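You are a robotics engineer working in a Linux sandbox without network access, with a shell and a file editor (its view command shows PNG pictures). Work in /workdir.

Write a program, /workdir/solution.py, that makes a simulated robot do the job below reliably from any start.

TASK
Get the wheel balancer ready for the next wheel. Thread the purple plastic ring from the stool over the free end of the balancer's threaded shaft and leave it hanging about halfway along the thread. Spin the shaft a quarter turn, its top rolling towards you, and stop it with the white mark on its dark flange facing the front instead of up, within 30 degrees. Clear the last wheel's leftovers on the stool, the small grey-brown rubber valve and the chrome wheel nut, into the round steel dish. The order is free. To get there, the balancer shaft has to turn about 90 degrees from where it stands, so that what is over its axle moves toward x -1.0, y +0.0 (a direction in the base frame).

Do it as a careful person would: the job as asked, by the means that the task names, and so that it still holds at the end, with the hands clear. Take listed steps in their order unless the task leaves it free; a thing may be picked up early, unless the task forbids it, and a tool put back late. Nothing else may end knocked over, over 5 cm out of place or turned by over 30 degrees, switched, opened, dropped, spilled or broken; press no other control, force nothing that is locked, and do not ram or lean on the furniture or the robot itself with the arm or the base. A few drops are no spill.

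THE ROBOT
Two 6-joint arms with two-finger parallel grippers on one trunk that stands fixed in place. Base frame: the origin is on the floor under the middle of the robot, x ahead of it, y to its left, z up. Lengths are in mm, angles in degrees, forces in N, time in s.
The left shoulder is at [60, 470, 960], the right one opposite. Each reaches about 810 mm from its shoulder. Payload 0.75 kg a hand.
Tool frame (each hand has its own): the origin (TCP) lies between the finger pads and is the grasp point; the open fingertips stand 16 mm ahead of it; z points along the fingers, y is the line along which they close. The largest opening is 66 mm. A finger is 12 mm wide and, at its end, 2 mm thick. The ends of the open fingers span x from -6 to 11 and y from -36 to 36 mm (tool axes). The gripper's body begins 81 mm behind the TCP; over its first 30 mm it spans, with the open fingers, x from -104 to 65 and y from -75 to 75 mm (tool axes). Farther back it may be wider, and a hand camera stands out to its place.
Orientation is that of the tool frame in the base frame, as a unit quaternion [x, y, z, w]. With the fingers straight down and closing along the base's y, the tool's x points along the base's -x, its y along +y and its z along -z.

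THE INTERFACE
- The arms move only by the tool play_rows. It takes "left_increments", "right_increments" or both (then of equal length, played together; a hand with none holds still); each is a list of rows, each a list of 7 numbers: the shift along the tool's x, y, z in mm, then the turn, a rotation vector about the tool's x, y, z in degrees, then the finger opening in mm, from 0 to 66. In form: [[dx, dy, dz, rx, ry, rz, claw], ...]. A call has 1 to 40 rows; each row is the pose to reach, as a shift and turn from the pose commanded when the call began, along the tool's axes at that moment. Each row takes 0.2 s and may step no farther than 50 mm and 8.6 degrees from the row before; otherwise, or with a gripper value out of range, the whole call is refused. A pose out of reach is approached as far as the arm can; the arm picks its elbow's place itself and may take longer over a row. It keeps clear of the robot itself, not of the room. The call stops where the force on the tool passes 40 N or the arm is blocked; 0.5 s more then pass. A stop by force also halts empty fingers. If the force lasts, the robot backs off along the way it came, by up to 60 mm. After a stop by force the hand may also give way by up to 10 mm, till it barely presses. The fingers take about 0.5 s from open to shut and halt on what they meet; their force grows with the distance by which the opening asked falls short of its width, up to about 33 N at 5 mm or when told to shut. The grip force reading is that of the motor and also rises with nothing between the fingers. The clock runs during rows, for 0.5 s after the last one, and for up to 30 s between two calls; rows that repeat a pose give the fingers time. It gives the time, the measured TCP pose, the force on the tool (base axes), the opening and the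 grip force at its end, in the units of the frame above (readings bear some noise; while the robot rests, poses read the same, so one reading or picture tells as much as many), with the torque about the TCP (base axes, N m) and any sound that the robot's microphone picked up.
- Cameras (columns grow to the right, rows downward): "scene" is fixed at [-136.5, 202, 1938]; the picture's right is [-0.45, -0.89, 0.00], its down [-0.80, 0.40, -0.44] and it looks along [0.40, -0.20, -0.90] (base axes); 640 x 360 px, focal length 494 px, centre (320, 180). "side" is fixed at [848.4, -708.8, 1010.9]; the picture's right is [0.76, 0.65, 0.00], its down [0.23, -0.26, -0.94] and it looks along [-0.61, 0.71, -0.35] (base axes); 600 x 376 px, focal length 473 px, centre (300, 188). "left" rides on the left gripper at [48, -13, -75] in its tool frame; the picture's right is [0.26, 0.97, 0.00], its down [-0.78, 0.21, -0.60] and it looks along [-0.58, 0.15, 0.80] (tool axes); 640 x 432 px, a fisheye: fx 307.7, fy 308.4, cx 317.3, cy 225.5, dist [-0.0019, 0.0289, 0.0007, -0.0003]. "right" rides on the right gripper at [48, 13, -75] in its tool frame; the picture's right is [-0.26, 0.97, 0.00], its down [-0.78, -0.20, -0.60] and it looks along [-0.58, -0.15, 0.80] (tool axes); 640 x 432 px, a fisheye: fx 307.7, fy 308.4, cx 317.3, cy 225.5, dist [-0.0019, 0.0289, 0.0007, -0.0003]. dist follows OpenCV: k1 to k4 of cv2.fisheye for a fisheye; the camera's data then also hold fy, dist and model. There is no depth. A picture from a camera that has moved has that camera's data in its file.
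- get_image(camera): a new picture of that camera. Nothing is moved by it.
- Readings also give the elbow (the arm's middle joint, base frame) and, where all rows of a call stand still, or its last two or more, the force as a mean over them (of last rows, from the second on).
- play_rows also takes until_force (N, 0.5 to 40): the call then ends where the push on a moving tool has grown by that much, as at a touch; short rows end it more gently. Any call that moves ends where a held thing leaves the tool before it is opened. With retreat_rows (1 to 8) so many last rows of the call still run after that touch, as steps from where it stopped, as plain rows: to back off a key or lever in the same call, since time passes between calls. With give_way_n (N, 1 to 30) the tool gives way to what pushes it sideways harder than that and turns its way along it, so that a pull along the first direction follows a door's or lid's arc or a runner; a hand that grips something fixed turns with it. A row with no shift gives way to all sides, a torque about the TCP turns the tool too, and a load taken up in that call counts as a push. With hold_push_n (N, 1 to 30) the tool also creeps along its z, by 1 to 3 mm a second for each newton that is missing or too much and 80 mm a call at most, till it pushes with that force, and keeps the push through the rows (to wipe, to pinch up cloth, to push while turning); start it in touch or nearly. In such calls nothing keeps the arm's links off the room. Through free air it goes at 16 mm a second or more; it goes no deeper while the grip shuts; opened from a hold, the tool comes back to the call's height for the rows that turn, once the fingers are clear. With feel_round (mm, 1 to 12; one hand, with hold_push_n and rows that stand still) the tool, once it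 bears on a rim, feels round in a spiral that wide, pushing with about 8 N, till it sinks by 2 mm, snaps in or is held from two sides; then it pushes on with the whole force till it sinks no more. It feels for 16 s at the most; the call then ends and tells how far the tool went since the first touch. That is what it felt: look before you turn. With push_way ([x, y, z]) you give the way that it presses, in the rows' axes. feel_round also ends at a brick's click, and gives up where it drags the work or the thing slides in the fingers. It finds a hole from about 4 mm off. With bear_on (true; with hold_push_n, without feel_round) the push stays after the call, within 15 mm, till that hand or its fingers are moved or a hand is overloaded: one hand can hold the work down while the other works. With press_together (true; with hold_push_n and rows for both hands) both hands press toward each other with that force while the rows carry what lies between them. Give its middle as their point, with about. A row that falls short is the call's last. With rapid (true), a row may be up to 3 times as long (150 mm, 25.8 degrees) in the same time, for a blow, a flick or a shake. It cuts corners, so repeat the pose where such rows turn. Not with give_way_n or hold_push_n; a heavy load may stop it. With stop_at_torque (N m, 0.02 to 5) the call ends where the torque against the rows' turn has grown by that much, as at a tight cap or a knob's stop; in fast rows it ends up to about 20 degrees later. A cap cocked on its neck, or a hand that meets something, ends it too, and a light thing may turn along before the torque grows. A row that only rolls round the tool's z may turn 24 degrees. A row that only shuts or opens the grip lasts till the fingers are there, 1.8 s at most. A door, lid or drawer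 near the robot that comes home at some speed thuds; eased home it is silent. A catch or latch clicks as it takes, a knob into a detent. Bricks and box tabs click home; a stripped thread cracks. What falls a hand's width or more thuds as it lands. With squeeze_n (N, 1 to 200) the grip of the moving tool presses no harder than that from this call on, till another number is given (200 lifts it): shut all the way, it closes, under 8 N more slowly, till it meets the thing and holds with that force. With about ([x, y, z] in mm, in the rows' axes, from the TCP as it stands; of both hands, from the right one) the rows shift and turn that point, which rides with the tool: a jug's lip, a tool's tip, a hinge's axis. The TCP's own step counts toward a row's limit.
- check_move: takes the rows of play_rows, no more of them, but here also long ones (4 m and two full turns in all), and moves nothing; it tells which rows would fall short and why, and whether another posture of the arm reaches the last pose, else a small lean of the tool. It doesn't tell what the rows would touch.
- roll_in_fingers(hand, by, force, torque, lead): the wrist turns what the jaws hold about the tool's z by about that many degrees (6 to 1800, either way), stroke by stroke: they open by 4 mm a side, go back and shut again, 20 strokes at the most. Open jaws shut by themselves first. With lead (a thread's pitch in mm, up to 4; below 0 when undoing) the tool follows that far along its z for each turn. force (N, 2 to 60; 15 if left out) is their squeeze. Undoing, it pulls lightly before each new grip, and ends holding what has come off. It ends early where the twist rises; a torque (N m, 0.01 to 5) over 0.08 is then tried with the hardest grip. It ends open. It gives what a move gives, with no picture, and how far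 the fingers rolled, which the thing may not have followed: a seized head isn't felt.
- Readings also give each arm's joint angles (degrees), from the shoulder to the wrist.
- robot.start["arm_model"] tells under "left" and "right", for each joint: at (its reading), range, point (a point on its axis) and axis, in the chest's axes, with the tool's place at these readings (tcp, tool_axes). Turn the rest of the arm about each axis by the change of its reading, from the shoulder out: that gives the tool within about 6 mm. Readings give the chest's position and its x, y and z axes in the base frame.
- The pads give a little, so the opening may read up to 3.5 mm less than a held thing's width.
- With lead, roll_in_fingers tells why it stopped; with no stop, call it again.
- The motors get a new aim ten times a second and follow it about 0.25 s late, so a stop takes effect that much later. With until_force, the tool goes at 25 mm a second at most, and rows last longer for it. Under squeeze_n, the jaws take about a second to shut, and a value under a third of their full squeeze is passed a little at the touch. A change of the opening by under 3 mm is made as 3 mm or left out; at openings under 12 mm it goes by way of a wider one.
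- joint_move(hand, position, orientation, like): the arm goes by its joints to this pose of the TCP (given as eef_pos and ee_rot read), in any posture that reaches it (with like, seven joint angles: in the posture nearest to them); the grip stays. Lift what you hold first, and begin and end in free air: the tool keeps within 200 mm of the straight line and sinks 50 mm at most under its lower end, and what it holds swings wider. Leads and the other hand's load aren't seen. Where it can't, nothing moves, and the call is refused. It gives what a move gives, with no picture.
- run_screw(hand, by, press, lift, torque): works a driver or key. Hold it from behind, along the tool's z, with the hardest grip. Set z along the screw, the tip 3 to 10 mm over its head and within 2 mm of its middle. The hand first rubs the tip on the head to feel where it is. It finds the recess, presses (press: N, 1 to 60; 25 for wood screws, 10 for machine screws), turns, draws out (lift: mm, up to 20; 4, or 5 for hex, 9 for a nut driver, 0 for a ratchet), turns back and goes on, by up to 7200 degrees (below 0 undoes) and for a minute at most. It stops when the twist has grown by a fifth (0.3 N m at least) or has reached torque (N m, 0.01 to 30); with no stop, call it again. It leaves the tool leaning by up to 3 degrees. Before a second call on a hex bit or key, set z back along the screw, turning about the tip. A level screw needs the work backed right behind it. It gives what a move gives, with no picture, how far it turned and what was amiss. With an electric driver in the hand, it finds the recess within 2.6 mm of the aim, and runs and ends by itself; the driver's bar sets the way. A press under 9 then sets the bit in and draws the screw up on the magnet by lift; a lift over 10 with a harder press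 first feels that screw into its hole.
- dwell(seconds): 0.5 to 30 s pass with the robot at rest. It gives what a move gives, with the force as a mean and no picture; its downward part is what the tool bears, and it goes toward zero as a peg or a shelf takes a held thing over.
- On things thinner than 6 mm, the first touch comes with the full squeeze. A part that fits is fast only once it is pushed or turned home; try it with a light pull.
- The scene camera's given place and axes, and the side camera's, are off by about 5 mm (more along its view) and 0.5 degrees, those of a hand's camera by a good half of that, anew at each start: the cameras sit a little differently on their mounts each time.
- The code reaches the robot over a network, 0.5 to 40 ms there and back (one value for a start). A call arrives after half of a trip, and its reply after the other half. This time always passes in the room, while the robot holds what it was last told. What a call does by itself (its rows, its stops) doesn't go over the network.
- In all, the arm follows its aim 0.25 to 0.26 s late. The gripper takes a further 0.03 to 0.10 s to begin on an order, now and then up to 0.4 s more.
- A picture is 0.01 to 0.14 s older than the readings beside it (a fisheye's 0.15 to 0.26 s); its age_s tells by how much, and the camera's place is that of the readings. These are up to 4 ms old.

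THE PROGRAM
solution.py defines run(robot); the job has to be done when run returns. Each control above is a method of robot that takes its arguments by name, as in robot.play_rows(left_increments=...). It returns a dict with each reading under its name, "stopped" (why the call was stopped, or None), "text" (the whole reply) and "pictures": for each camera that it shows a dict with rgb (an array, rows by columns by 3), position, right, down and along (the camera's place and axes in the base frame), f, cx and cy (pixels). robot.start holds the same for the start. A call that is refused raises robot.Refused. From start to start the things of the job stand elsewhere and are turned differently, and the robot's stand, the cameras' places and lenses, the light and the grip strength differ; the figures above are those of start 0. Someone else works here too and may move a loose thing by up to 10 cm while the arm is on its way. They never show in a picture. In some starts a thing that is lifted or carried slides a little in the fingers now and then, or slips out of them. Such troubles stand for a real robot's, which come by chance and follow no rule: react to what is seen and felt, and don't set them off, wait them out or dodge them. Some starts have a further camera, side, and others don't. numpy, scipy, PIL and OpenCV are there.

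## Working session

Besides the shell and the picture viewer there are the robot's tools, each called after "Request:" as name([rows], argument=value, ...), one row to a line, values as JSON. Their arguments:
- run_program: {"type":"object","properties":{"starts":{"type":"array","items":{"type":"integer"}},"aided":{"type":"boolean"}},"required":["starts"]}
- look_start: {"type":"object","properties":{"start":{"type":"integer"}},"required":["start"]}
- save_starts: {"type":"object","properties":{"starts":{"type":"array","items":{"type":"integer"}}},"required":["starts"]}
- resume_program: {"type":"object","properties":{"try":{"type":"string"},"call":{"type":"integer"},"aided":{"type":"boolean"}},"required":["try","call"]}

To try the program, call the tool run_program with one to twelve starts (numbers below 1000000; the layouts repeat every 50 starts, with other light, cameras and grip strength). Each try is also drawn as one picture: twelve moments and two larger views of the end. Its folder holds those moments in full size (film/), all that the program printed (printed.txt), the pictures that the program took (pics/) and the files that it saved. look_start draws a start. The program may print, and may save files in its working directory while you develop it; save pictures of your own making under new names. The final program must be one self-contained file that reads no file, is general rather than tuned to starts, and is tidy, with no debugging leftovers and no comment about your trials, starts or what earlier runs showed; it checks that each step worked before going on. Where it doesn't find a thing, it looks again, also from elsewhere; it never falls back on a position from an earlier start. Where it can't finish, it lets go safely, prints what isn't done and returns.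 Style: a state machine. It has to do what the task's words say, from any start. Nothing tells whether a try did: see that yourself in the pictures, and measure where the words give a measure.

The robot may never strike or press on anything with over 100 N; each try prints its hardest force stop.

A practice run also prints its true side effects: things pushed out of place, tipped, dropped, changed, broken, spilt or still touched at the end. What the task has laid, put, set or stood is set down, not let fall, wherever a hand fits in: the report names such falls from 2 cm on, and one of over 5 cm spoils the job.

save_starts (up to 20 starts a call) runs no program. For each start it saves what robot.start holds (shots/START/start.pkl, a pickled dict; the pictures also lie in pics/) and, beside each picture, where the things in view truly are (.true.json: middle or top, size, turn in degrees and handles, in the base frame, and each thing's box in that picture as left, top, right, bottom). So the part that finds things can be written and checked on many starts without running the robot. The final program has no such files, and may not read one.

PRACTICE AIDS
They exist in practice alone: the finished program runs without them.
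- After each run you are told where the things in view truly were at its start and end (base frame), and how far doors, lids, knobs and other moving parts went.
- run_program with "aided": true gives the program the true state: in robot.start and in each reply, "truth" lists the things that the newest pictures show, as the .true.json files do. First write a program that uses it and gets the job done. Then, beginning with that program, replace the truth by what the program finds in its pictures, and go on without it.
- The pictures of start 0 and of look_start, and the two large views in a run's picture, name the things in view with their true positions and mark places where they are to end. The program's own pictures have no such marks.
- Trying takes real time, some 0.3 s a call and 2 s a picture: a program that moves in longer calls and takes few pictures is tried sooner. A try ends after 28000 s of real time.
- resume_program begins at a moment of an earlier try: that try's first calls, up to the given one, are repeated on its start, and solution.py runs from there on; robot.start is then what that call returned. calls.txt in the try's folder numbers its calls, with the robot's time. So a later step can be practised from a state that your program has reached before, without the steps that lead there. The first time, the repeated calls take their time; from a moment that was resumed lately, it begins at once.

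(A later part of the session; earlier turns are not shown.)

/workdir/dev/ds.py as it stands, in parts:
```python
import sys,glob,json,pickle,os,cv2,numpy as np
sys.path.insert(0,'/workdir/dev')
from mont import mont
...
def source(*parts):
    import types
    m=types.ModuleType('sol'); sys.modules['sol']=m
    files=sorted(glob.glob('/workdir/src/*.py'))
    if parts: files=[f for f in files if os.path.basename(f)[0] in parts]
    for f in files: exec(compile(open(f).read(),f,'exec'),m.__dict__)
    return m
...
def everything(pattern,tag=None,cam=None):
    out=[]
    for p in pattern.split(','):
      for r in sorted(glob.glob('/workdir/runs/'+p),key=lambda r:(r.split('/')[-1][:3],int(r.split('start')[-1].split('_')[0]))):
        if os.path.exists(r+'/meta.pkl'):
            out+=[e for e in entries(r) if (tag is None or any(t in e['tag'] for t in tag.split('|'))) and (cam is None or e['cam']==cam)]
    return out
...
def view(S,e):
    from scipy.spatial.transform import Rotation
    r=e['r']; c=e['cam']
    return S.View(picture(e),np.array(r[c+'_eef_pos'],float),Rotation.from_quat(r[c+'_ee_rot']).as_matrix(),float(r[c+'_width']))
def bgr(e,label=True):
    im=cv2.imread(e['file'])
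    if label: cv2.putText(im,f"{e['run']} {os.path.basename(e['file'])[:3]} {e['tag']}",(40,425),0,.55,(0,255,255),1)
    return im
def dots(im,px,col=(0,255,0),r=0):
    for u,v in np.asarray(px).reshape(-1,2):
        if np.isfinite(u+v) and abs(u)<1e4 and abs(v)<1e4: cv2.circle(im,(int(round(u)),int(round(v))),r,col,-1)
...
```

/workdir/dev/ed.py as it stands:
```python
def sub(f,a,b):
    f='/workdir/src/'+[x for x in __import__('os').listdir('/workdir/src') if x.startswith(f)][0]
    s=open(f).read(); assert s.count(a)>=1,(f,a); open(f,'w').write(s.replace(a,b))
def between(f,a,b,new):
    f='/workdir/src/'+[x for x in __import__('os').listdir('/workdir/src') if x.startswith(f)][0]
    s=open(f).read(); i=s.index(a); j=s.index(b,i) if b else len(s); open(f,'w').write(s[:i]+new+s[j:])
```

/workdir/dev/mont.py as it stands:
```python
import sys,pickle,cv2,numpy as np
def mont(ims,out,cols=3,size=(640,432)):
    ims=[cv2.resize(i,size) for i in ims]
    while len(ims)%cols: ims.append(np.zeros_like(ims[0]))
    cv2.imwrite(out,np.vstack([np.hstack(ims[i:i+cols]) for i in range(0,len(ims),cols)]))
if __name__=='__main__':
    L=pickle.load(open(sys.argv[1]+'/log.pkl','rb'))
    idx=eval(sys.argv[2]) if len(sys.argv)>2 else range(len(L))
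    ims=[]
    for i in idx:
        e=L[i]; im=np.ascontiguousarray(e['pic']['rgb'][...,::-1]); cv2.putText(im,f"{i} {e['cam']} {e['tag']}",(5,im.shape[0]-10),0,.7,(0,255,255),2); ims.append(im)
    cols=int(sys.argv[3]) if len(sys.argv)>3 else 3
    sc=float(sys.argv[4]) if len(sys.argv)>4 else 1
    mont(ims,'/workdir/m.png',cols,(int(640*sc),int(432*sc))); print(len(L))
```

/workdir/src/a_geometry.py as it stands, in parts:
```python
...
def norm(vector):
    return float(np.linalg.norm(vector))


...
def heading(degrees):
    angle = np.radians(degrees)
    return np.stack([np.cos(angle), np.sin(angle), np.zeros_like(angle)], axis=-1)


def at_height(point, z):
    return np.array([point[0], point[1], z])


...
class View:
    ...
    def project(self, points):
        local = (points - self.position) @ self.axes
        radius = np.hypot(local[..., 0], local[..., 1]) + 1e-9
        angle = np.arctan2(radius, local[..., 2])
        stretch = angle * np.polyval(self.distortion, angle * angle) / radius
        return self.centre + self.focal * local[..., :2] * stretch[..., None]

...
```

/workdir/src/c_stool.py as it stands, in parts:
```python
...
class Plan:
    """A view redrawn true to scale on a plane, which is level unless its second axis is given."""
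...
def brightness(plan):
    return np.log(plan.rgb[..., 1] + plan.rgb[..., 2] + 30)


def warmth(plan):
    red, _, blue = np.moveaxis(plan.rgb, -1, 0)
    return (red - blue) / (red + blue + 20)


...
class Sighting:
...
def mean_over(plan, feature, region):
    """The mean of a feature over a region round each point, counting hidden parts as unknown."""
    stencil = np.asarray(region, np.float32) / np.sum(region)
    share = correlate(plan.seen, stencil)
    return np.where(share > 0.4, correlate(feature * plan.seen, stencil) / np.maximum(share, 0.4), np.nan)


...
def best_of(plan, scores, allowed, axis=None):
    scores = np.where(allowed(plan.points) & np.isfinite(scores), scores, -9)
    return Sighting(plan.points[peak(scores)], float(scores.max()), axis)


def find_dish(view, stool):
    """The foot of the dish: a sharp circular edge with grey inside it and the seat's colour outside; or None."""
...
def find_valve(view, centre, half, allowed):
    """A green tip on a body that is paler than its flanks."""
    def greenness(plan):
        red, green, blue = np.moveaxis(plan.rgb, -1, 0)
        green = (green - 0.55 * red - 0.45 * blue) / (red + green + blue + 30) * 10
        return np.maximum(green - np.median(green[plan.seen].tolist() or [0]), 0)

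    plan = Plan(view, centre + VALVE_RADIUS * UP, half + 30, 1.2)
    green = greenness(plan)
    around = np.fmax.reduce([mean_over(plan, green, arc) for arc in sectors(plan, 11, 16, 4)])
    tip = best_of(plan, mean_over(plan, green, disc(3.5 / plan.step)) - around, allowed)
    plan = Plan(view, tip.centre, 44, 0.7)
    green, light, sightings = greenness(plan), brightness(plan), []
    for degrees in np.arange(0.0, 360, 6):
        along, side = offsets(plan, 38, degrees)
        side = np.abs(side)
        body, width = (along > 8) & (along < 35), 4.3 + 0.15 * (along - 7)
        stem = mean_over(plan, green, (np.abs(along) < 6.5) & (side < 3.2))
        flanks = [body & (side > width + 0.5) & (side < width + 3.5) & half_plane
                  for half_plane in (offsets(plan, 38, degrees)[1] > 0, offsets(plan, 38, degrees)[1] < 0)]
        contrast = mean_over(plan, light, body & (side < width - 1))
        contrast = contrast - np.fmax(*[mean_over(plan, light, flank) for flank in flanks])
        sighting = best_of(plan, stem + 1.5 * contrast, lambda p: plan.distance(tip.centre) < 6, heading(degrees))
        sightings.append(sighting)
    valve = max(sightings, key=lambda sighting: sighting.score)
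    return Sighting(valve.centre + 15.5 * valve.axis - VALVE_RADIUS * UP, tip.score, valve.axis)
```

Request:
run_program(starts=[57,66,74,75,76,77,78,79], aided=true)

```text
start 57: the program ran to its end; ended at 209 s after 130 calls; force stops 0; side effects: none; picture: runs/018_start57/film.png
truly, at the start (base frame, mm): purple hub ring middle [289.0, -303.0, 640.0], turned 76.0 degrees; balancer shaft thread top [420.0, 140.0, 718.0], turned 0.0 degrees; balancer shaft middle [420.0, 284.0, 700.0], turned to 0.0 degrees (shut 0.0, open 360.0); perished snap-in valve middle [375.0, -332.0, 644.0], turned -159.0 degrees; top dish top [470.0, -201.0, 649.0], turned 113.0 degrees; chrome wheel nut middle [471.0, -359.0, 650.0], turned 112.0 degrees; steel parts dish middle [470.0, -201.0, 660.0], turned 113.0 degrees
truly, at the end (base frame, mm): purple hub ring middle [423.0, 148.0, 686.0], turned 1.0 degrees; balancer shaft thread top [420.0, 140.0, 718.0], turned 0.0 degrees; balancer shaft middle [420.0, 284.0, 700.0], turned to 88.1 degrees (shut 0.0, open 360.0); perished snap-in valve middle [479.0, -216.0, 658.0], turned -159.0 degrees; top dish top [470.0, -201.0, 649.0], turned 113.0 degrees; chrome wheel nut middle [446.0, -201.0, 664.0], turned 93.0 degrees; steel parts dish middle [470.0, -201.0, 660.0], turned 113.0 degrees; balancer hood middle [716.0, 251.0, 844.0], turned to 72.0 degrees (shut 0.0, open 72.0); workshop stool middle [400.0, -250.0, 318.0], turned -90.0 degrees
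truly, parts that move: balancer shaft turns from 0 (shut) to 360 (open) degrees: 0 at the start, 0 to 88.1 on the way, 88.1 at the end; balancer hood turns from 0 (shut) to 72 (open) degrees: 72 at the start, 72 to 72 on the way, 72 at the end; distance gauge arm slides from 0 (shut) to 190 (open) mm: -0 at the start, -0 to -0 on the way, -0 at the end

start 66: the program ran to its end; ended at 215 s after 134 calls; force stops 0; side effects: none; picture: runs/018_start66/film.png
truly, at the start (base frame, mm): purple hub ring middle [330.0, -113.0, 640.0], turned -167.0 degrees; balancer shaft thread top [420.0, 190.0, 718.0], turned 0.0 degrees; balancer shaft middle [420.0, 334.0, 700.0], turned to 0.0 degrees (shut 0.0, open 360.0); perished snap-in valve middle [418.0, -319.0, 644.0], turned -79.0 degrees; top dish top [476.0, -155.0, 649.0], turned 86.0 degrees; chrome wheel nut middle [349.0, -204.0, 650.0], turned -53.0 degrees; steel parts dish middle [476.0, -155.0, 660.0], turned 86.0 degrees; balancer hood middle [716.0, 301.0, 844.0], turned to 72.0 degrees (shut 0.0, open 72.0); workshop stool middle [400.0, -200.0, 318.0], turned -90.0 degrees
truly, at the end (base frame, mm): purple hub ring middle [418.0, 198.0, 688.0], turned 177.0 degrees; balancer shaft thread top [420.0, 190.0, 718.0], turned 0.0 degrees; balancer shaft middle [420.0, 334.0, 700.0], turned to 94.6 degrees (shut 0.0, open 360.0); perished snap-in valve middle [489.0, -147.0, 658.0], turned -58.0 degrees; top dish top [476.0, -155.0, 649.0], turned 86.0 degrees; chrome wheel nut middle [465.0, -173.0, 664.0], turned -56.0 degrees; steel parts dish middle [476.0, -155.0, 660.0], turned 86.0 degrees; balancer hood middle [716.0, 301.0, 844.0], turned to 72.0 degrees (shut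 0.0, open 72.0)
truly, parts that move: balancer shaft turns from 0 (shut) to 360 (open) degrees: 0 at the start, 0 to 94.6 on the way, 94.6 at the end; balancer hood turns from 0 (shut) to 72 (open) degrees: 72 at the start, 72 to 72 on the way, 72 at the end; distance gauge arm slides from 0 (shut) to 190 (open) mm: -0 at the start, -0 to -0 on the way, -0 at the end

start 74: the program ran to its end; ended at 215 s after 139 calls; force stops 0; side effects: none; picture: runs/018_start74/film.png
truly, at the start (base frame, mm): purple hub ring middle [305.0, -185.0, 640.0], turned 94.0 degrees; balancer shaft thread top [420.0, 140.0, 718.0], turned 0.0 degrees; balancer shaft middle [420.0, 284.0, 700.0], turned to 0.0 degrees (shut 0.0, open 360.0); perished snap-in valve middle [306.0, -281.0, 644.0], turned 52.0 degrees; top dish top [473.0, -225.0, 649.0], turned -93.0 degrees; chrome wheel nut middle [300.0, -347.0, 650.0], turned 146.0 degrees; steel parts dish middle [473.0, -225.0, 660.0], turned -93.0 degrees; workshop stool middle [400.0, -250.0, 318.0], turned -90.0 degrees; balancer hood middle [716.0, 251.0, 844.0], turned to 72.0 degrees (shut 0.0, open 72.0)
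truly, at the end (base frame, mm): purple hub ring middle [420.0, 143.0, 688.0], turned -169.0 degrees; balancer shaft thread top [420.0, 140.0, 718.0], turned 0.0 degrees; balancer shaft middle [420.0, 284.0, 700.0], turned to 90.1 degrees (shut 0.0, open 360.0); perished snap-in valve middle [458.0, -217.0, 658.0], turned 53.0 degrees; top dish top [473.0, -225.0, 649.0], turned -93.0 degrees; chrome wheel nut middle [494.0, -224.0, 664.0], turned 121.0 degrees; steel parts dish middle [473.0, -225.0, 660.0], turned -93.0 degrees; balancer hood middle [716.0, 251.0, 844.0], turned to 72.0 degrees (shut 0.0, open 72.0); workshop stool middle [400.0, -250.0, 318.0], turned -90.0 degrees
truly, parts that move: balancer shaft turns from 0 (shut) to 360 (open) degrees: 0 at the start, 0 to 90.1 on the way, 90.1 at the end; balancer hood turns from 0 (shut) to 72 (open) degrees: 72 at the start, 72 to 72 on the way, 72 at the end; distance gauge arm slides from 0 (shut) to 190 (open) mm: -0 at the start, -0 to -0 on the way, -0 at the end

start 75: the program ran to its end; ended at 239 s after 149 calls; force stops 0; side effects: none; picture: runs/018_start75/film.png
truly, at the start (base frame, mm): purple hub ring middle [267.0, -208.0, 640.0], turned 62.0 degrees; balancer shaft thread top [370.0, 140.0, 718.0], turned 0.0 degrees; balancer shaft middle [370.0, 284.0, 700.0], turned to 0.0 degrees (shut 0.0, open 360.0); perished snap-in valve middle [289.0, -344.0, 644.0], turned 109.0 degrees; top dish top [415.0, -202.0, 649.0], turned 48.0 degrees; chrome wheel nut middle [250.0, -287.0, 650.0], turned 20.0 degrees; steel parts dish middle [415.0, -202.0, 660.0], turned 48.0 degrees; workshop stool middle [350.0, -250.0, 318.0], turned -90.0 degrees; balancer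 hood middle [666.0, 251.0, 844.0], turned to 72.0 degrees (shut 0.0, open 72.0)
truly, at the end (base frame, mm): purple hub ring middle [374.0, 140.0, 686.0], turned 2.0 degrees; balancer shaft thread top [370.0, 140.0, 718.0], turned 0.0 degrees; balancer shaft middle [370.0, 284.0, 700.0], turned to 93.1 degrees (shut 0.0, open 360.0); perished snap-in valve middle [399.0, -205.0, 658.0], turned 87.0 degrees; top dish top [415.0, -202.0, 649.0], turned 48.0 degrees; chrome wheel nut middle [433.0, -213.0, 664.0], turned 160.0 degrees; steel parts dish middle [415.0, -202.0, 660.0], turned 48.0 degrees; balancer hood middle [666.0, 251.0, 844.0], turned to 72.0 degrees (shut 0.0, open 72.0); distance gauge arm middle [408.0, 592.0, 802.0], slid to -0.0 (shut 0.0, open 190.0); workshop stool middle [350.0, -250.0, 318.0], turned -90.0 degrees
truly, parts that move: balancer shaft turns from 0 (shut) to 360 (open) degrees: 0 at the start, 0 to 93.1 on the way, 93.1 at the end; balancer hood turns from 0 (shut) to 72 (open) degrees: 72 at the start, 72 to 72 on the way, 72 at the end; distance gauge arm slides from 0 (shut) to 190 (open) mm: -0 at the start, -0 to -0 on the way, -0 at the end

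start 76: the program ran to its end; ended at 404 s after 263 calls; force stops 0; side effects: none; picture: runs/018_start76/film.png
truly, at the start (base frame, mm): purple hub ring middle [317.0, -178.0, 640.0], turned -1.0 degrees; balancer shaft thread top [420.0, 190.0, 718.0], turned 0.0 degrees; balancer shaft middle [420.0, 334.0, 700.0], turned to 0.0 degrees (shut 0.0, open 360.0); perished snap-in valve middle [350.0, -270.0, 644.0], turned 0.0 degrees; top dish top [447.0, -276.0, 649.0], turned 166.0 degrees; chrome wheel nut middle [301.0, -302.0, 650.0], turned 121.0 degrees; steel parts dish middle [447.0, -276.0, 660.0], turned 166.0 degrees; workshop stool middle [400.0, -200.0, 318.0], turned -90.0 degrees
truly, at the end (base frame, mm): purple hub ring middle [418.0, 192.0, 686.0], turned -6.0 degrees; balancer shaft thread top [420.0, 190.0, 718.0], turned 0.0 degrees; balancer shaft middle [420.0, 334.0, 700.0], turned to 94.2 degrees (shut 0.0, open 360.0); perished snap-in valve middle [445.0, -296.0, 658.0], turned 4.0 degrees; top dish top [447.0, -276.0, 649.0], turned 166.0 degrees; chrome wheel nut middle [460.0, -267.0, 664.0], turned 143.0 degrees; steel parts dish middle [447.0, -276.0, 660.0], turned 166.0 degrees; balancer hood middle [716.0, 301.0, 844.0], turned to 72.0 degrees (shut 0.0, open 72.0)
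truly, parts that move: balancer shaft turns from 0 (shut) to 360 (open) degrees: 0 at the start, -1.1 to 94.2 on the way, 94.2 at the end; balancer hood turns from 0 (shut) to 72 (open) degrees: 72 at the start, 72 to 72 on the way, 72 at the end; distance gauge arm slides from 0 (shut) to 190 (open) mm: -0 at the start, -0 to -0 on the way, -0 at the end
Setback in SET_DOWN: the dish is no longer where it was seen
Setback in SET_DOWN: the dish is no longer where it was seen
Setback in PICK: the hand does not get over the valve
Setback in PICK: the hand does not get over the valve
Setback in PICK: the hand does not get over the valve

start 77: the program ran to its end; ended at 209 s after 132 calls; force stops 0; side effects: none; picture: runs/018_start77/film.png
truly, at the start (base frame, mm): purple hub ring middle [362.0, -127.0, 640.0], turned 180.0 degrees; balancer shaft thread top [420.0, 140.0, 718.0], turned 0.0 degrees; balancer shaft middle [420.0, 284.0, 700.0], turned to 0.0 degrees (shut 0.0, open 360.0); perished snap-in valve middle [301.0, -286.0, 644.0], turned 173.0 degrees; top dish top [475.0, -211.0, 649.0], turned -3.0 degrees; chrome wheel nut middle [500.0, -340.0, 650.0], turned 64.0 degrees; steel parts dish middle [475.0, -211.0, 660.0], turned -3.0 degrees; workshop stool middle [400.0, -250.0, 318.0], turned -90.0 degrees
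truly, at the end (base frame, mm): purple hub ring middle [423.0, 139.0, 686.0], turned 180.0 degrees; balancer shaft thread top [420.0, 140.0, 718.0], turned 0.0 degrees; balancer shaft middle [420.0, 284.0, 700.0], turned to 87.7 degrees (shut 0.0, open 360.0); perished snap-in valve middle [481.0, -192.0, 658.0], turned 174.0 degrees; top dish top [475.0, -211.0, 649.0], turned -3.0 degrees; chrome wheel nut middle [454.0, -222.0, 664.0], turned 91.0 degrees; steel parts dish middle [475.0, -211.0, 660.0], turned -3.0 degrees; balancer hood middle [716.0, 251.0, 844.0], turned to 72.0 degrees (shut 0.0, open 72.0); workshop stool middle [400.0, -250.0, 318.0], turned -90.0 degrees
truly, parts that move: balancer shaft turns from 0 (shut) to 360 (open) degrees: 0 at the start, 0 to 87.7 on the way, 87.7 at the end; balancer hood turns from 0 (shut) to 72 (open) degrees: 72 at the start, 72 to 72 on the way, 72 at the end; distance gauge arm slides from 0 (shut) to 190 (open) mm: -0 at the start, -0 to -0 on the way, -0 at the end

start 78: the program ran to its end; ended at 218 s after 135 calls; force stops 0; side effects: none; picture: runs/018_start78/film.png
truly, at the start (base frame, mm): purple hub ring middle [431.0, -92.0, 640.0], turned 109.0 degrees; balancer shaft thread top [520.0, 240.0, 718.0], turned 0.0 degrees; balancer shaft middle [520.0, 384.0, 700.0], turned to 0.0 degrees (shut 0.0, open 360.0); perished snap-in valve middle [388.0, -196.0, 644.0], turned -12.0 degrees; top dish top [589.0, -117.0, 649.0], turned 79.0 degrees; chrome wheel nut middle [542.0, -216.0, 650.0], turned 2.0 degrees; steel parts dish middle [589.0, -117.0, 660.0], turned 79.0 degrees; workshop stool middle [500.0, -150.0, 318.0], turned -90.0 degrees; balancer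 hood middle [816.0, 351.0, 844.0], turned to 72.0 degrees (shut 0.0, open 72.0)
truly, at the end (base frame, mm): purple hub ring middle [524.0, 252.0, 686.0], turned -173.0 degrees; balancer shaft thread top [520.0, 240.0, 718.0], turned 0.0 degrees; balancer shaft middle [520.0, 384.0, 700.0], turned to 90.1 degrees (shut 0.0, open 360.0); perished snap-in valve middle [602.0, -123.0, 658.0], turned -24.0 degrees; top dish top [587.0, -115.0, 649.0], turned 84.0 degrees; chrome wheel nut middle [579.0, -104.0, 664.0], turned 168.0 degrees
truly, parts that move: balancer shaft turns from 0 (shut) to 360 (open) degrees: 0 at the start, 0 to 90.1 on the way, 90.1 at the end; balancer hood turns from 0 (shut) to 72 (open) degrees: 72 at the start, 72 to 72 on the way, 72 at the end; distance gauge arm slides from 0 (shut) to 190 (open) mm: -0 at the start, -0 to -0 on the way, -0 at the end

start 79: the program ran to its end; ended at 225 s after 144 calls; force stops 0; side effects: none; picture: runs/018_start79/film.png
truly, at the start (base frame, mm): purple hub ring middle [335.0, -297.0, 640.0], turned 10.0 degrees; balancer shaft thread top [470.0, 140.0, 718.0], turned 0.0 degrees; balancer shaft middle [470.0, 284.0, 700.0], turned to 0.0 degrees (shut 0.0, open 360.0); perished snap-in valve middle [409.0, -350.0, 644.0], turned -169.0 degrees; top dish top [525.0, -223.0, 649.0], turned 103.0 degrees; chrome wheel nut middle [548.0, -359.0, 650.0], turned -154.0 degrees; steel parts dish middle [525.0, -223.0, 660.0], turned 103.0 degrees; balancer hood middle [766.0, 251.0, 844.0], turned to 72.0 degrees (shut 0.0, open 72.0); workshop stool middle [450.0, -250.0, 318.0], turned -90.0 degrees
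truly, at the end (base frame, mm): purple hub ring middle [470.0, 139.0, 687.0], turned 0.0 degrees; balancer shaft thread top [470.0, 140.0, 718.0], turned 0.0 degrees; balancer shaft middle [470.0, 284.0, 700.0], turned to 89.8 degrees (shut 0.0, open 360.0); perished snap-in valve middle [521.0, -204.0, 658.0], turned -170.0 degrees; top dish top [525.0, -223.0, 649.0], turned 103.0 degrees; chrome wheel nut middle [505.0, -235.0, 664.0], turned -139.0 degrees; steel parts dish middle [525.0, -223.0, 660.0], turned 103.0 degrees; workshop stool middle [450.0, -250.0, 318.0], turned -90.0 degrees
truly, parts that move: balancer shaft turns from 0 (shut) to 360 (open) degrees: 0 at the start, 0 to 89.8 on the way, 89.8 at the end; balancer hood turns from 0 (shut) to 72 (open) degrees: 72 at the start, 72 to 72 on the way, 72 at the end; distance gauge arm slides from 0 (shut) to 190 (open) mm: -0 at the start, -0 to -0 on the way, -0 at the end
```

```bash
cd /workdir && awk '/pick valve/{f=1} f' runs/018_start76/log.txt | grep -v "find_ring\|standing\|find_stool\|lying\|grip" | head -100 | cut -c1-170; python3 dev/ds.py '018_start76' 'pick valve|set_down' 6 0.5 :30
```

```text
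99 LOOK right pick valve 80.0 {'alve': ([350.0, -270.0, 644.0], 0)}
      find_valve Sighting(centre=([ 349.4, -269.6,  635. ]), score=0.6570538878440857, axis=([0., 1., 0.]))  0.7s
      find_dish [ 448.5 -274.3  635. ]  0.1s
      plan_grasp [ 347.9 -267.6  656.2] y [-56.6   0.   -6.9] z [  6.9  -0.  -56.6] 0.0s
100   r at [ 343.7 -268.5  684.7] err [-0.7 -0.9 -0.3] F [-7. -4.  8.] w 34.0 j [ 38.  37. 123. -17.  15. -36.]
101 LOOK right pick valve 29.0 {'alve': ([350.0, -270.0, 644.0], 0)}
      find_valve Sighting(centre=([ 350.5, -271.3,  635. ]), score=0.6527096033096313, axis=([0.1, 1. , 0. ]))  0.8s
      plan_grasp [ 349.  -269.3  656.2] y [-56.6   0.   -6.9] z [  6.9  -0.  -56.6] 0.0s
102   r at [ 349.2 -270.2  655.4] err [ 0.2 -0.9 -0.8] F [-6. -4.  8.] w 34.0 j [ 37.  42. 121. -21.  12. -32.]
104   r at [ 351.2 -268.5  724.9] err [1.  0.6 2.7] F [  7.   6. -11.] w 12.0 j [ 37.  29. 124. -12.  21. -42.]
      plan_set_down [ 460.9 -266.5  674.6] y [-54.7   1.  -16. ] z [ 16.    4.7 -54.5] 0.1s
105   r at [ 459.4 -267.3  723.8] err [-1.5 -0.8 -0.8] F [-10.  -4.   6.] w 12.0 j [ 29.  37. 110. -12.  18. -50.]
106 LOOK right set_down valve  {'alve': ([463.0, -267.0, 713.0], 12)}
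      find_dish None  0.1s
107   l at [300.4 279.8 851.5] err [ 2.2 -2.9  3.9] F [ 9. -8. -9.] w 65.9 j [ 53.  -2. 145. -59.  27. 103.]
108   l at [299.4 280.4 852.1] err [-1.   0.6  0.6] F [ 9. -8. -9.] w 65.9 j [ 53.  -2. 145. -58.  28. 103.]
      plan_set_down [ 433.9 -178.   658.2] y [-56.6   0.   -6.9] z [  6.9  -0.  -56.6] 0.1s
110   r at [ 459.5 -267.3  723.8] err [0. 0. 0.] F [-9. -5.  6.] w 12.0 j [ 29.  37. 110. -12.  18. -50.]
111   r at [ 431.5 -178.8  720.3] err [-2.4 -0.8 -1.9] F [-10. -10.   5.] w 12.0 j [ 40.  43.  93.  -7.  39. -44.]
112   r at [ 433.3 -178.5  658.2] err [-0.6 -0.5  0. ] F [-9. -7.  8.] w 12.0 j [ 40.  52.  90.  -8.  32. -44.]
114   r at [ 429.8 -179.6  679.4] err [-0.7 -1.3 -3.4] F [ 10.   8. -11.] w 31.9 j [ 40.  49.  93.  -8.  34. -44.]
115   r at [ 429.6 -179.4  803.4] err [-0.2  0.2 -1.6] F [ 6.  3. -8.] w 31.9 j [ 40.  33.  94.  -6.  48. -46.]
120 LOOK right survey_stool valve  {'alve': ([435.0, -178.0, 644.0], 0)}
      find_dish [ 449.2 -272.8  635. ]  0.1s
      find_valve Sighting(centre=([ 437.2, -174.3,  635. ]), score=0.5582727789878845, axis=([0., 1., 0.]))  0.8s
      plan_grasp [ 437.2 -172.3  654. ] y [-57.   0.   0.] z [  0.   0. -57.] 0.0s
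123   r at [ 437.9 -172.4  733.1] err [ 0.7 -0.1 -0.9] F [-11.  -9.   6.] w 33.8 j [ 38.  45.  86.  -0.  49. -52.]
124 LOOK right pick valve 80.0 {'alve': ([435.0, -178.0, 644.0], 0)}
      find_valve Sighting(centre=([ 436. , -178.3,  635. ]), score=0.6659466028213501, axis=([0., 1., 0.]))  0.8s
      find_dish None  0.1s
      plan_grasp [ 436.  -176.3  654. ] y [-57.   0.   0.] z [  0.   0. -57.] 0.0s
125   r at [ 436.2 -176.9  683.6] err [ 0.2 -0.6  0.6] F [-10.  -8.   7.] w 33.8 j [ 38.  51.  86.  -0.  43. -52.]
126 LOOK right pick valve 29.0 {'alve': ([435.0, -178.0, 644.0], 0)}
      find_valve Sighting(centre=([ 436. , -179.2,  635. ]), score=0.6761053800582886, axis=([0., 1., 0.]))  0.8s
      plan_grasp [ 436.  -177.2  654. ] y [-57.   0.   0.] z [  0.   0. -57.] 0.0s
127   r at [ 437.  -177.   653.3] err [ 1.   0.2 -0.7] F [-10.  -8.   8.] w 33.8 j [ 38.  56.  84.  -0.  40. -52.]
129   r at [ 436.2 -177.   716.5] err [-0.7 -0.2 -3.5] F [ 12.   9. -10.] w 12.0 j [ 38.  47.  87.   0.  47. -52.]
      plan_set_down [ 448.  -258.7  670. ] y [-57.   -0.1   0.1] z [ -0.1   0.1 -57. ] 0.1s
130   r at [ 448.6 -258.4  720.2] err [0.6 0.3 0.2] F [12.  8. -8.] w 12.0 j [ 29.  42.  97.   0.  42. -62.]
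131 LOOK right set_down valve  {'alve': ([449.0, -260.0, 711.0], 1)}
      find_dish None  0.1s
      plan_set_down [ 436.2 -179.7  656. ] y [-57.   0.   0.] z [  0.   0. -57.] 0.1s
132   r at [ 448.6 -258.4  720.2] err [0. 0. 0.] F [12.  7. -8.] w 12.0 j [ 29.  42.  97.   0.  42. -62.]
133   r at [ 435.4 -180.6  719.9] err [-0.8 -0.9 -0.1] F [-12. -10.   5.] w 12.0 j [ 38.  46.  87.  -0.  47. -52.]
134   r at [ 436.2 -180.   655.8] err [-0.  -0.3 -0.2] F [-10.  -8.   7.] w 12.0 j [ 38.  55.  84.   0.  41. -53.]
136   r at [ 435.7 -179.4  679.3] err [-0.7  0.5 -1.5] F [ 12.   9. -11.] w 31.9 j [ 38.  52.  86.   0.  43. -53.]
137   r at [ 435.8 -179.   805. ] err [0.1 0.4 0. ] F [ 4.  2. -8.] w 31.9 j [ 38.  36.  87.   0.  57. -53.]
142 LOOK right survey_stool valve  {'alve': ([436.0, -181.0, 644.0], 0)}
      find_dish [ 444.1 -269.2  635. ]  0.1s
      find_valve Sighting(centre=([ 432.1, -175. ,  635. ]), score=0.5663422346115112, axis=([0., 1., 0.]))  0.8s
      plan_grasp [ 432.1 -177.   654. ] y [57.  0.  0.] z [  0.   0. -57.] 0.0s
145   r at [ 431.9 -177.5  734.5] err [-0.2 -0.5  0.5] F [-11.  -8.   6.] w 34.0 j [ 38.  44.  88.   0.  48. 128.]
146 LOOK right pick valve 80.0 {'alve': ([436.0, -181.0, 644.0], 0)}
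      find_valve Sighting(centre=([ 435.3, -179.1,  635. ]), score=0.6609047651290894, axis=([-0.1,  1. ,  0. ]))  0.7s
      find_dish [ 448.5 -267.3  635. ]  0.1s
      plan_grasp [ 435.5 -181.1  654. ] y [56.7  6.   0. ] z [  0.   0. -57.] 0.0s
147   r at [ 436.  -180.7  682.6] err [ 0.5  0.4 -0.4] F [-11.  -7.   7.] w 34.0 j [ 37.  51.  86.   0.  43. 121.]
148 LOOK right pick valve 29.0 {'alve': ([436.0, -181.0, 644.0], 0)}
      find_valve Sighting(centre=([ 448.4, -183.2,  635. ]), score=0.6805490255355835, axis=([0.6, 0.8, 0. ]))  0.7s
      plan_grasp [ 448.8 -182.4  655.7] y [ 52.1 -23.2   0. ] z [ -5.6 -12.6 -55.3] 0.0s
149   r at [ 435.2 -180.7  732.7] err [-0.8  0.  -0.9] F [11.  9. -9.] w 34.0 j [ 38.  44.  88.   0.  48. 121.]
150   r at [ 456.  -164.5  732.3] err [-0.6  0.2 -1. ] F [-15. -14.   5.] w 34.0 j [ 40.  57.  63.  -6.  73. 156.]
151 LOOK right pick valve 80.0 {'alve': ([436.0, -181.0, 644.0], 0)}
      find_valve Sighting(centre=([ 435.6, -178.8,  635. ]), score=0.6562795042991638, axis=([-0.2,  1. ,  0. ]))  0.7s
      find_dish [ 453.6 -265.8  635. ]  0.1s
      plan_grasp [ 435.6 -179.5  655. ] y [57.  0.  0.] z [  0.   -6.9 -56.6] 0.0s
152   r at [ 435.3 -170.   733.7] err [-0.3 -0.3 -0.7] F [15. 12. -8.] w 34.0 j [ 41.  47.  81.  -6.  56. 135.]
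153 LOOK right pick valve 80.0 {'alve': ([436.0, -181.0, 644.0], 0)}
      find_valve Sighting(centre=([ 435.2, -178.8,  635. ]), score=0.658349335193634, axis=([-0.1,  1. ,  0. ]))  0.7s
      find_dish [ 449.6 -267.   635. ]  0.1s
      plan_grasp [ 435.2 -179.5  655. ] y [57.  0.  0.] z [  0.   -6.9 -56.6] 0.0s
154   r at [ 434.5 -174.8  683.8] err [-0.7  1.1  0. ] F [-12.  -8.   7.] w 34.0 j [ 40.  53.  81.  -7.  50. 135.]
155 LOOK right pick valve 29.0 {'alve': ([436.0, -181.0, 644.0], 0)}
      find_valve Sighting(centre=([ 448.3, -182.2,  635. ]), score=0.6655621528625488, axis=([0.6, 0.8, 0. ]))  0.7s
      plan_grasp [ 448.3 -182.8  655. ] y [57.  0.  0.] z [  0.   -6.9 -56.6] 0.0s
156   r at [ 447.8 -178.6  683.9] err [-0.5  0.7  0.1] F [-13. -10.   7.] w 34.0 j [ 39.  54.  78.  -7.  52. 134.]
157 LOOK right pick valve 29.0 {'alve': ([436.0, -181.0, 644.0], 0)}
      find_valve Sighting(centre=([ 433.7, -180.5,  635. ]), score=0.6659858822822571, axis=([-0.2,  1. ,  0. ]))  0.7s
      plan_grasp [ 433.7 -181.2  655. ] y [57.  0.  0.] z [  0.   -6.9 -56.6] 0.0s
158   r at [ 433.7 -178.4  683.6] err [-0.  -0.8 -0.2] F [ 14.  11. -10.] w 34.0 j [ 40.  53.  81.  -7.  50. 135.]
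159 LOOK right pick valve 29.0 {'alve': ([436.0, -181.0, 644.0], 0)}
      find_valve Sighting(centre=([ 447.9, -184.4,  635. ]), score=0.6669272184371948, axis=([0.7, 0.7, 0. ]))  0.7s
      plan_grasp [ 447.9 -185.   655. ] y [57.  0.  0.] z [  0.   -6.9 -56.6] 0.0s
160   r at [ 448.  -180.9  684. ] err [0.1 0.6 0.2] F [-13. -10.   6.] w 34.0 j [ 39.  54.  78.  -7.  52. 134.]
161 LOOK right pick valve 29.0 {'alve': ([436.0, -181.0, 644.0], 0)}
      find_valve Sighting(centre=([ 433.9, -179.8,  635. ]), score=0.6575184464454651, axis=([-0.2,  1. ,  0. ]))  0.7s
      plan_grasp [ 433.9 -180.5  655. ] y [57.  0.  0.] z [  0.   -6.9 -56.6] 0.0s
162   r at [ 447.2 -177.7  707.6] err [-0.8  0.1 -1.2] F [  9.   7. -10.] w 34.0 j [ 39.  52.  79.  -6.  55. 133.]
163   r at [ 446.2 -177.   805.3] err [-1.   0.7  0.3] F [ 1.  0. -8.] w 34.0 j [ 39.  40.  79.  -6.  65. 132.]
168 LOOK right survey_stool valve  {'alve': ([436.0, -181.0, 644.0], 0)}
      find_dish [ 447.3 -270.8  635. ]  0.1s
      find_valve Sighting(centre=([ 435.1, -176.6,  635. ]), score=0.5701306462287903, axis=([0., 1., 0.]))  0.8s
      plan_grasp [ 435.1 -178.6  654. ] y [57.  0.  0.] z [  0.   0. -57.] 0.0s
171   r at [ 436.4 -177.2  736. ] err [1.3 1.4 2. ] F [-5. -5.  5.] w 34.0 j [ 38.  44.  88.  -0.  48. 128.]
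172 LOOK right pick valve 80.0 {'alve': ([436.0, -181.0, 644.0], 0)}
      find_valve Sighting(centre=([ 435.4, -179.5,  635. ]), score=0.6623316407203674, axis=([-0.1,  1. ,  0. ]))  0.7s
      find_dish [ 447.6 -273.7  635. ]  0.1s
      plan_grasp [ 435.6 -181.5  654. ] y [56.7  6.   0. ] z [  0.   0. -57.] 0.0s
173   r at [ 435.1 -183.   681.9] err [-0.5 -1.5 -1.1] F [-10.  -7.   7.] w 34.0 j [ 37.  51.  87.   0.  43. 122.]
174 LOOK right pick valve 29.0 {'alve': ([436.0, -181.0, 644.0], 0)}
30
```

View /workdir/m.png

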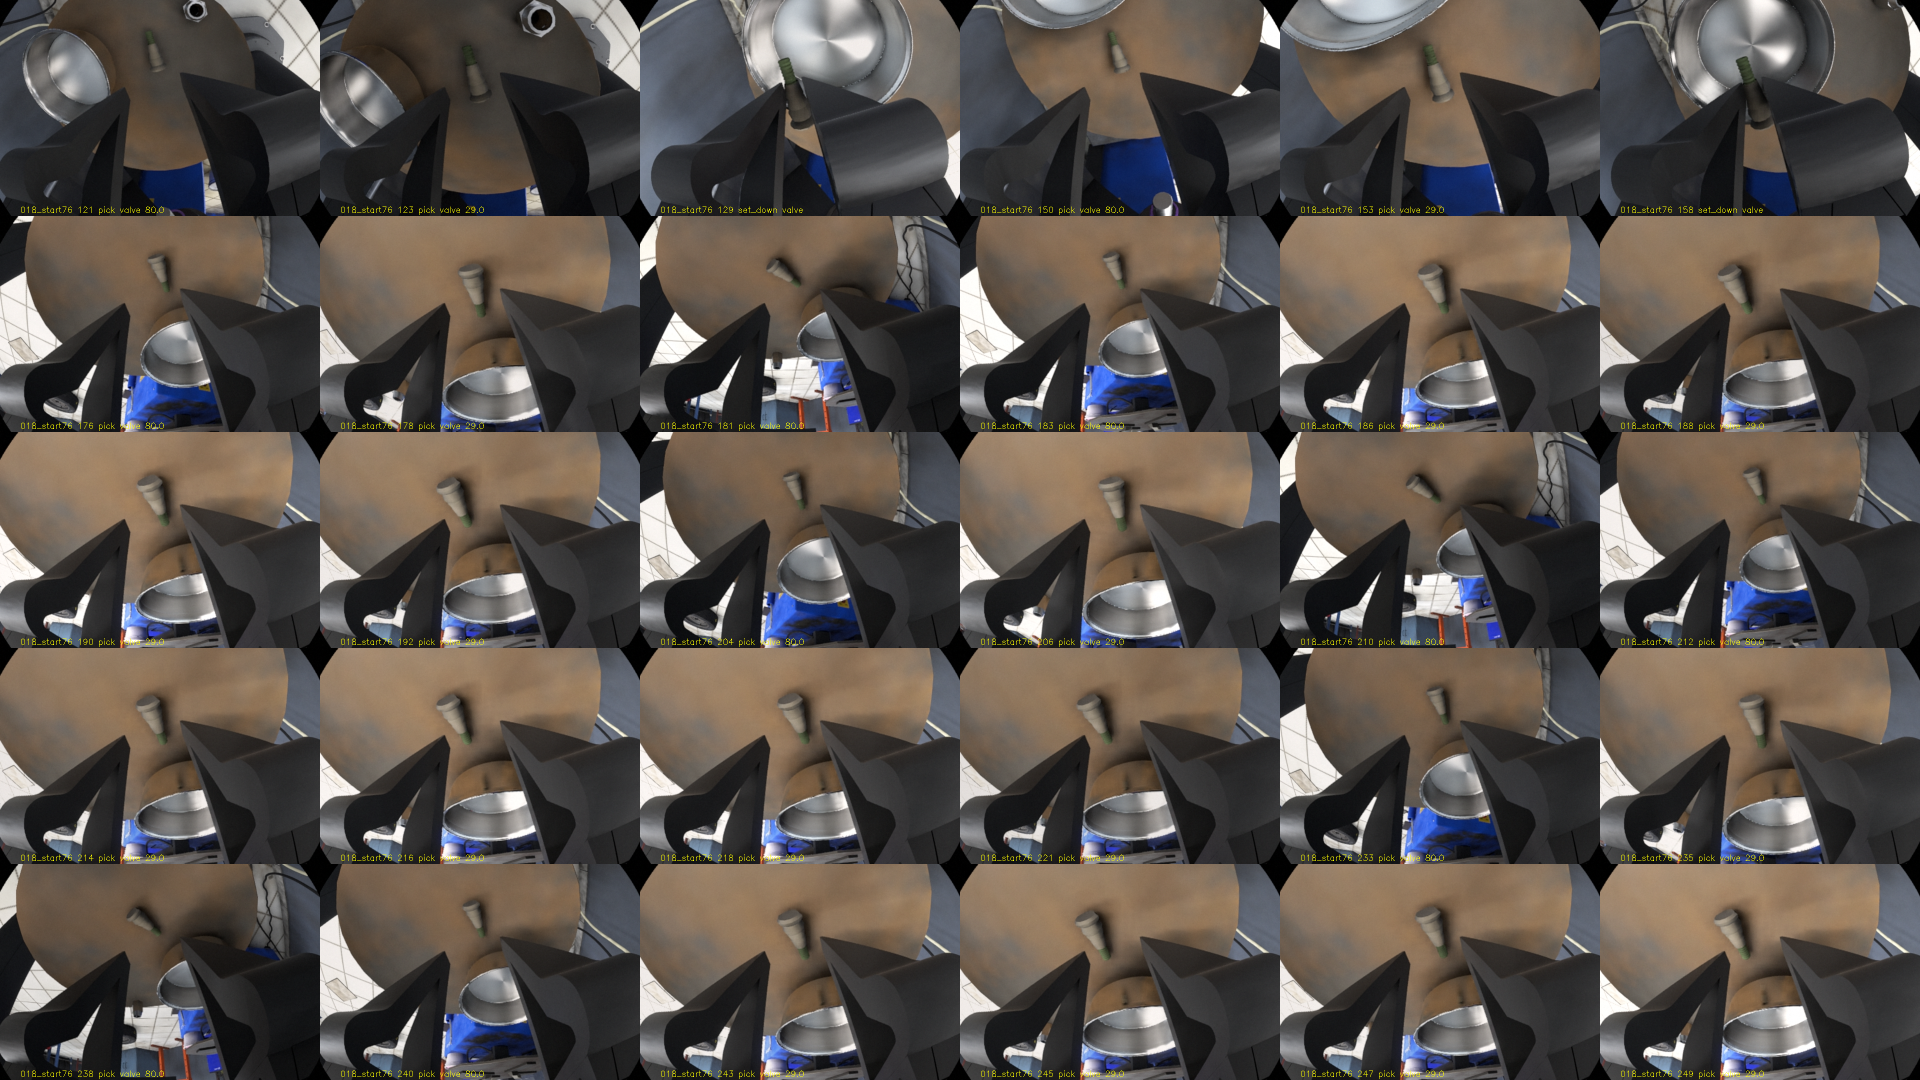

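```bash
cd /workdir && cat > dev/t_valve.py <<'EOF'
import sys; sys.path.insert(0,'/workdir/dev')
from ds import *
from multiprocessing import Pool
cv2.setNumThreads(1)
S=source()
E=[e for e in everything(sys.argv[1],'pick valve','right') if 'perished snap-in valve' in e['truth'] and 'mount' in e]
def one(e):
    v=view(S,e); v.position+=v.tool_axes@e['mount']
    t=e['truth']['perished snap-in valve']; c=np.array(t['centre'])
    s=S.find_valve(v,S.at_height(c,635),45,lambda p:np.linalg.norm((p-c)[...,:2],axis=-1)<45)
    a=(np.degrees(np.arctan2(s.axis[1],s.axis[0]))-t['yaw']-90+180)%360-180
    return dict(run=e['run'],f=os.path.basename(e['file'])[:3],tilt=t['tilt'],a=a,d=(s.centre-c)@v.tool_axes,score=s.score,e=e,s=s,z=c[2])
with Pool(2) as p: R=[r for r in p.map(one,E) if r['z']<648]
for r in R:
    if r['tilt']>150: r['a']=(r['a']+90)%180-90
A=np.array([r['a'] for r in R]); print(len(R),'axis err pct',np.percentile(np.abs(A),[50,80,90,95,100]),'lateral',np.percentile([abs(r['d'][1]) for r in R],[50,80,90,95,100]),'score',100*np.percentile([r['score'] for r in R],[0,2,5,50]))
ims=[]
for r in sorted(R,key=lambda r:-abs(r['a']))[:24]:
    e=r['e']; v=view(S,e); v.position+=v.tool_axes@e['mount']; s=r['s']
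    p=S.Plan(v,s.centre+9*S.UP,44,0.4); im=np.clip(255*(p.rgb[...,::-1]/255)**.7,0,255).astype(np.uint8).copy()
    for k in (-22,22): cv2.circle(im,(int(110+k*s.axis[1]/.4),int(110+k*s.axis[0]/.4)),3,(0,0,255) if k>0 else (0,255,0),-1)
    cv2.putText(im,f"{r['run'][1:3]}_{r['run'][9:]} {r['f']} a{r['a']:.0f} t{r['tilt']} {r['score']:.2f}",(2,12),0,.42,(0,255,255),1); ims.append(im)
mont(ims,'/workdir/m.png',8,(221,221))
EOF
time python3 dev/t_valve.py '01[2-8]_*'
```

```text
151 axis err pct [  4.   7.  38.  41. 170.] lateral [ 1.6  2.8  4.4 11.9 35.3] score [ 1.6 59.7 60.6 65.2]
real	0m58.250s
user	1m53.847s
sys	0m0.259s
```

View /workdir/m.png

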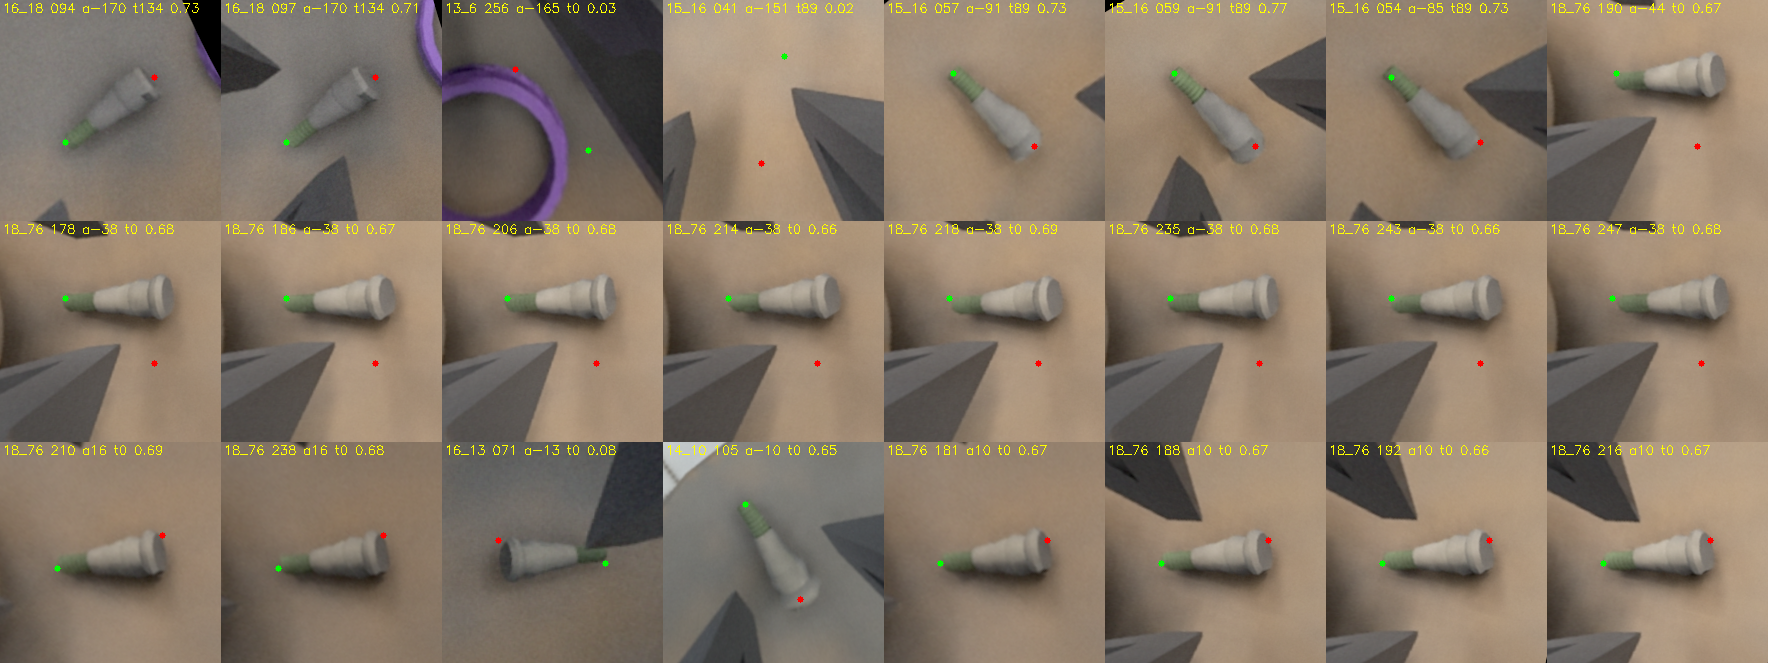

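```bash
cd /workdir && cat > /tmp/e.py <<'EOF'
import sys; sys.path.insert(0,'/workdir/dev')
from ed import *
sub('c','A green tip on a body that is paler than its flanks.','A green tip on a body that is paler or greyer than its flanks.')
sub('c','green, light, sightings = greenness(plan), brightness(plan), []','green, pallor, sightings = greenness(plan), brightness(plan) - 3 * warmth(plan), []')
between('c','''        side = np.abs(side)
        body, width''','''        sighting = best_of(plan, stem''','''        body, width = (along > 8) & (along < 35), 4.3 + 0.15 * (along - 7)
        stem = mean_over(plan, green, (np.abs(along) < 6.5) & (np.abs(side) < 3.2))
        flanks = [mean_over(plan, pallor, body & (np.abs(sign * side - width - 2) < 1.5)) for sign in (-1, 1)]
        contrast = mean_over(plan, pallor, body & (np.abs(side) < width - 1)) - np.fmax(*flanks)
''')
EOF
python3 /tmp/e.py; sed -i "s/if r\['z'\]<648\]/if r['z']<648 and (r['tilt']<20 or r['tilt']>150)]/" dev/t_valve.py; python3 dev/t_valve.py '01[2-8]_*'; cat > dev/t_dish2.py <<'EOF'
import sys; sys.path.insert(0,'/workdir/dev')
from ds import *
from multiprocessing import Pool
cv2.setNumThreads(1)
S=source()
E=everything(sys.argv[1],sys.argv[2],'right')
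ST={e['run']:e['truth']['workshop stool'] for e in E if 'workshop stool' in e['truth']}
E=[e for e in E if 'steel parts dish' in e['truth'] and e['run'] in ST and 'mount' in e]
best=S.best_of; last=[0]
def b(*a,**k):
    r=best(*a,**k); last[0]=r; return r
S.best_of=b
def one(e):
    v=view(S,e); v.position+=v.tool_axes@e['mount']
    c=S.at_height(e['truth']['steel parts dish']['centre'],635); last[0]=None
    d=S.find_dish(v,S.at_height(ST[e['run']]['centre'],635))
    return dict(run=e['run'],f=os.path.basename(e['file'])[:3],e=e,d=d,s=last[0],err=None if last[0] is None else S.norm((last[0].centre-c)[:2]))
with Pool(2) as p: R=p.map(one,E)
print(len(R),'guard',sum(r['s'] is None for r in R))
for name,Q in (('right',[r for r in R if r['s'] and r['err']<float(sys.argv[3])]),('wrong',[r for r in R if r['s'] and r['err']>=float(sys.argv[3])])):
    if Q: print(name,len(Q),'score',100*np.percentile([r['s'].score for r in Q],[0,5,20,50,80,95,100]),'err',np.percentile([r['err'] for r in Q],[50,80,95,100]))
ims=[]
for r in sorted(R,key=lambda r:(r['s'].score if r['s'] else -1)*(1 if r['s'] is None or r['err']<float(sys.argv[3]) else -1))[:18]:
    e=r['e']; v=view(S,e); v.position+=v.tool_axes@e['mount']; im=bgr(e)
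    if r['s']:
        dots(im,v.project(r['s'].centre+60*S.heading(np.arange(0,360,4.))),r=1); cv2.putText(im,f"{r['s'].score:.2f} err {r['err']:.0f}",(200,390),0,1,(0,255,255),2)
    ims.append(im)
mont(ims,'/workdir/m2.png',6,(320,216))
EOF
python3 dev/t_dish2.py '01[2-8]_*' set_down 15
```

```text
145 axis err pct [  4.    5.2   9.   10.  149. ] lateral [ 1.6  2.6  3.4  4.5 35.4] score [ 2.6 59.7 60.7 65. ]
98 guard 0
right 98 score [42.  59.4 66.2 75.2 81.  83.7 99.8] err [ 4.2  6.5  7.6 11.3]
```

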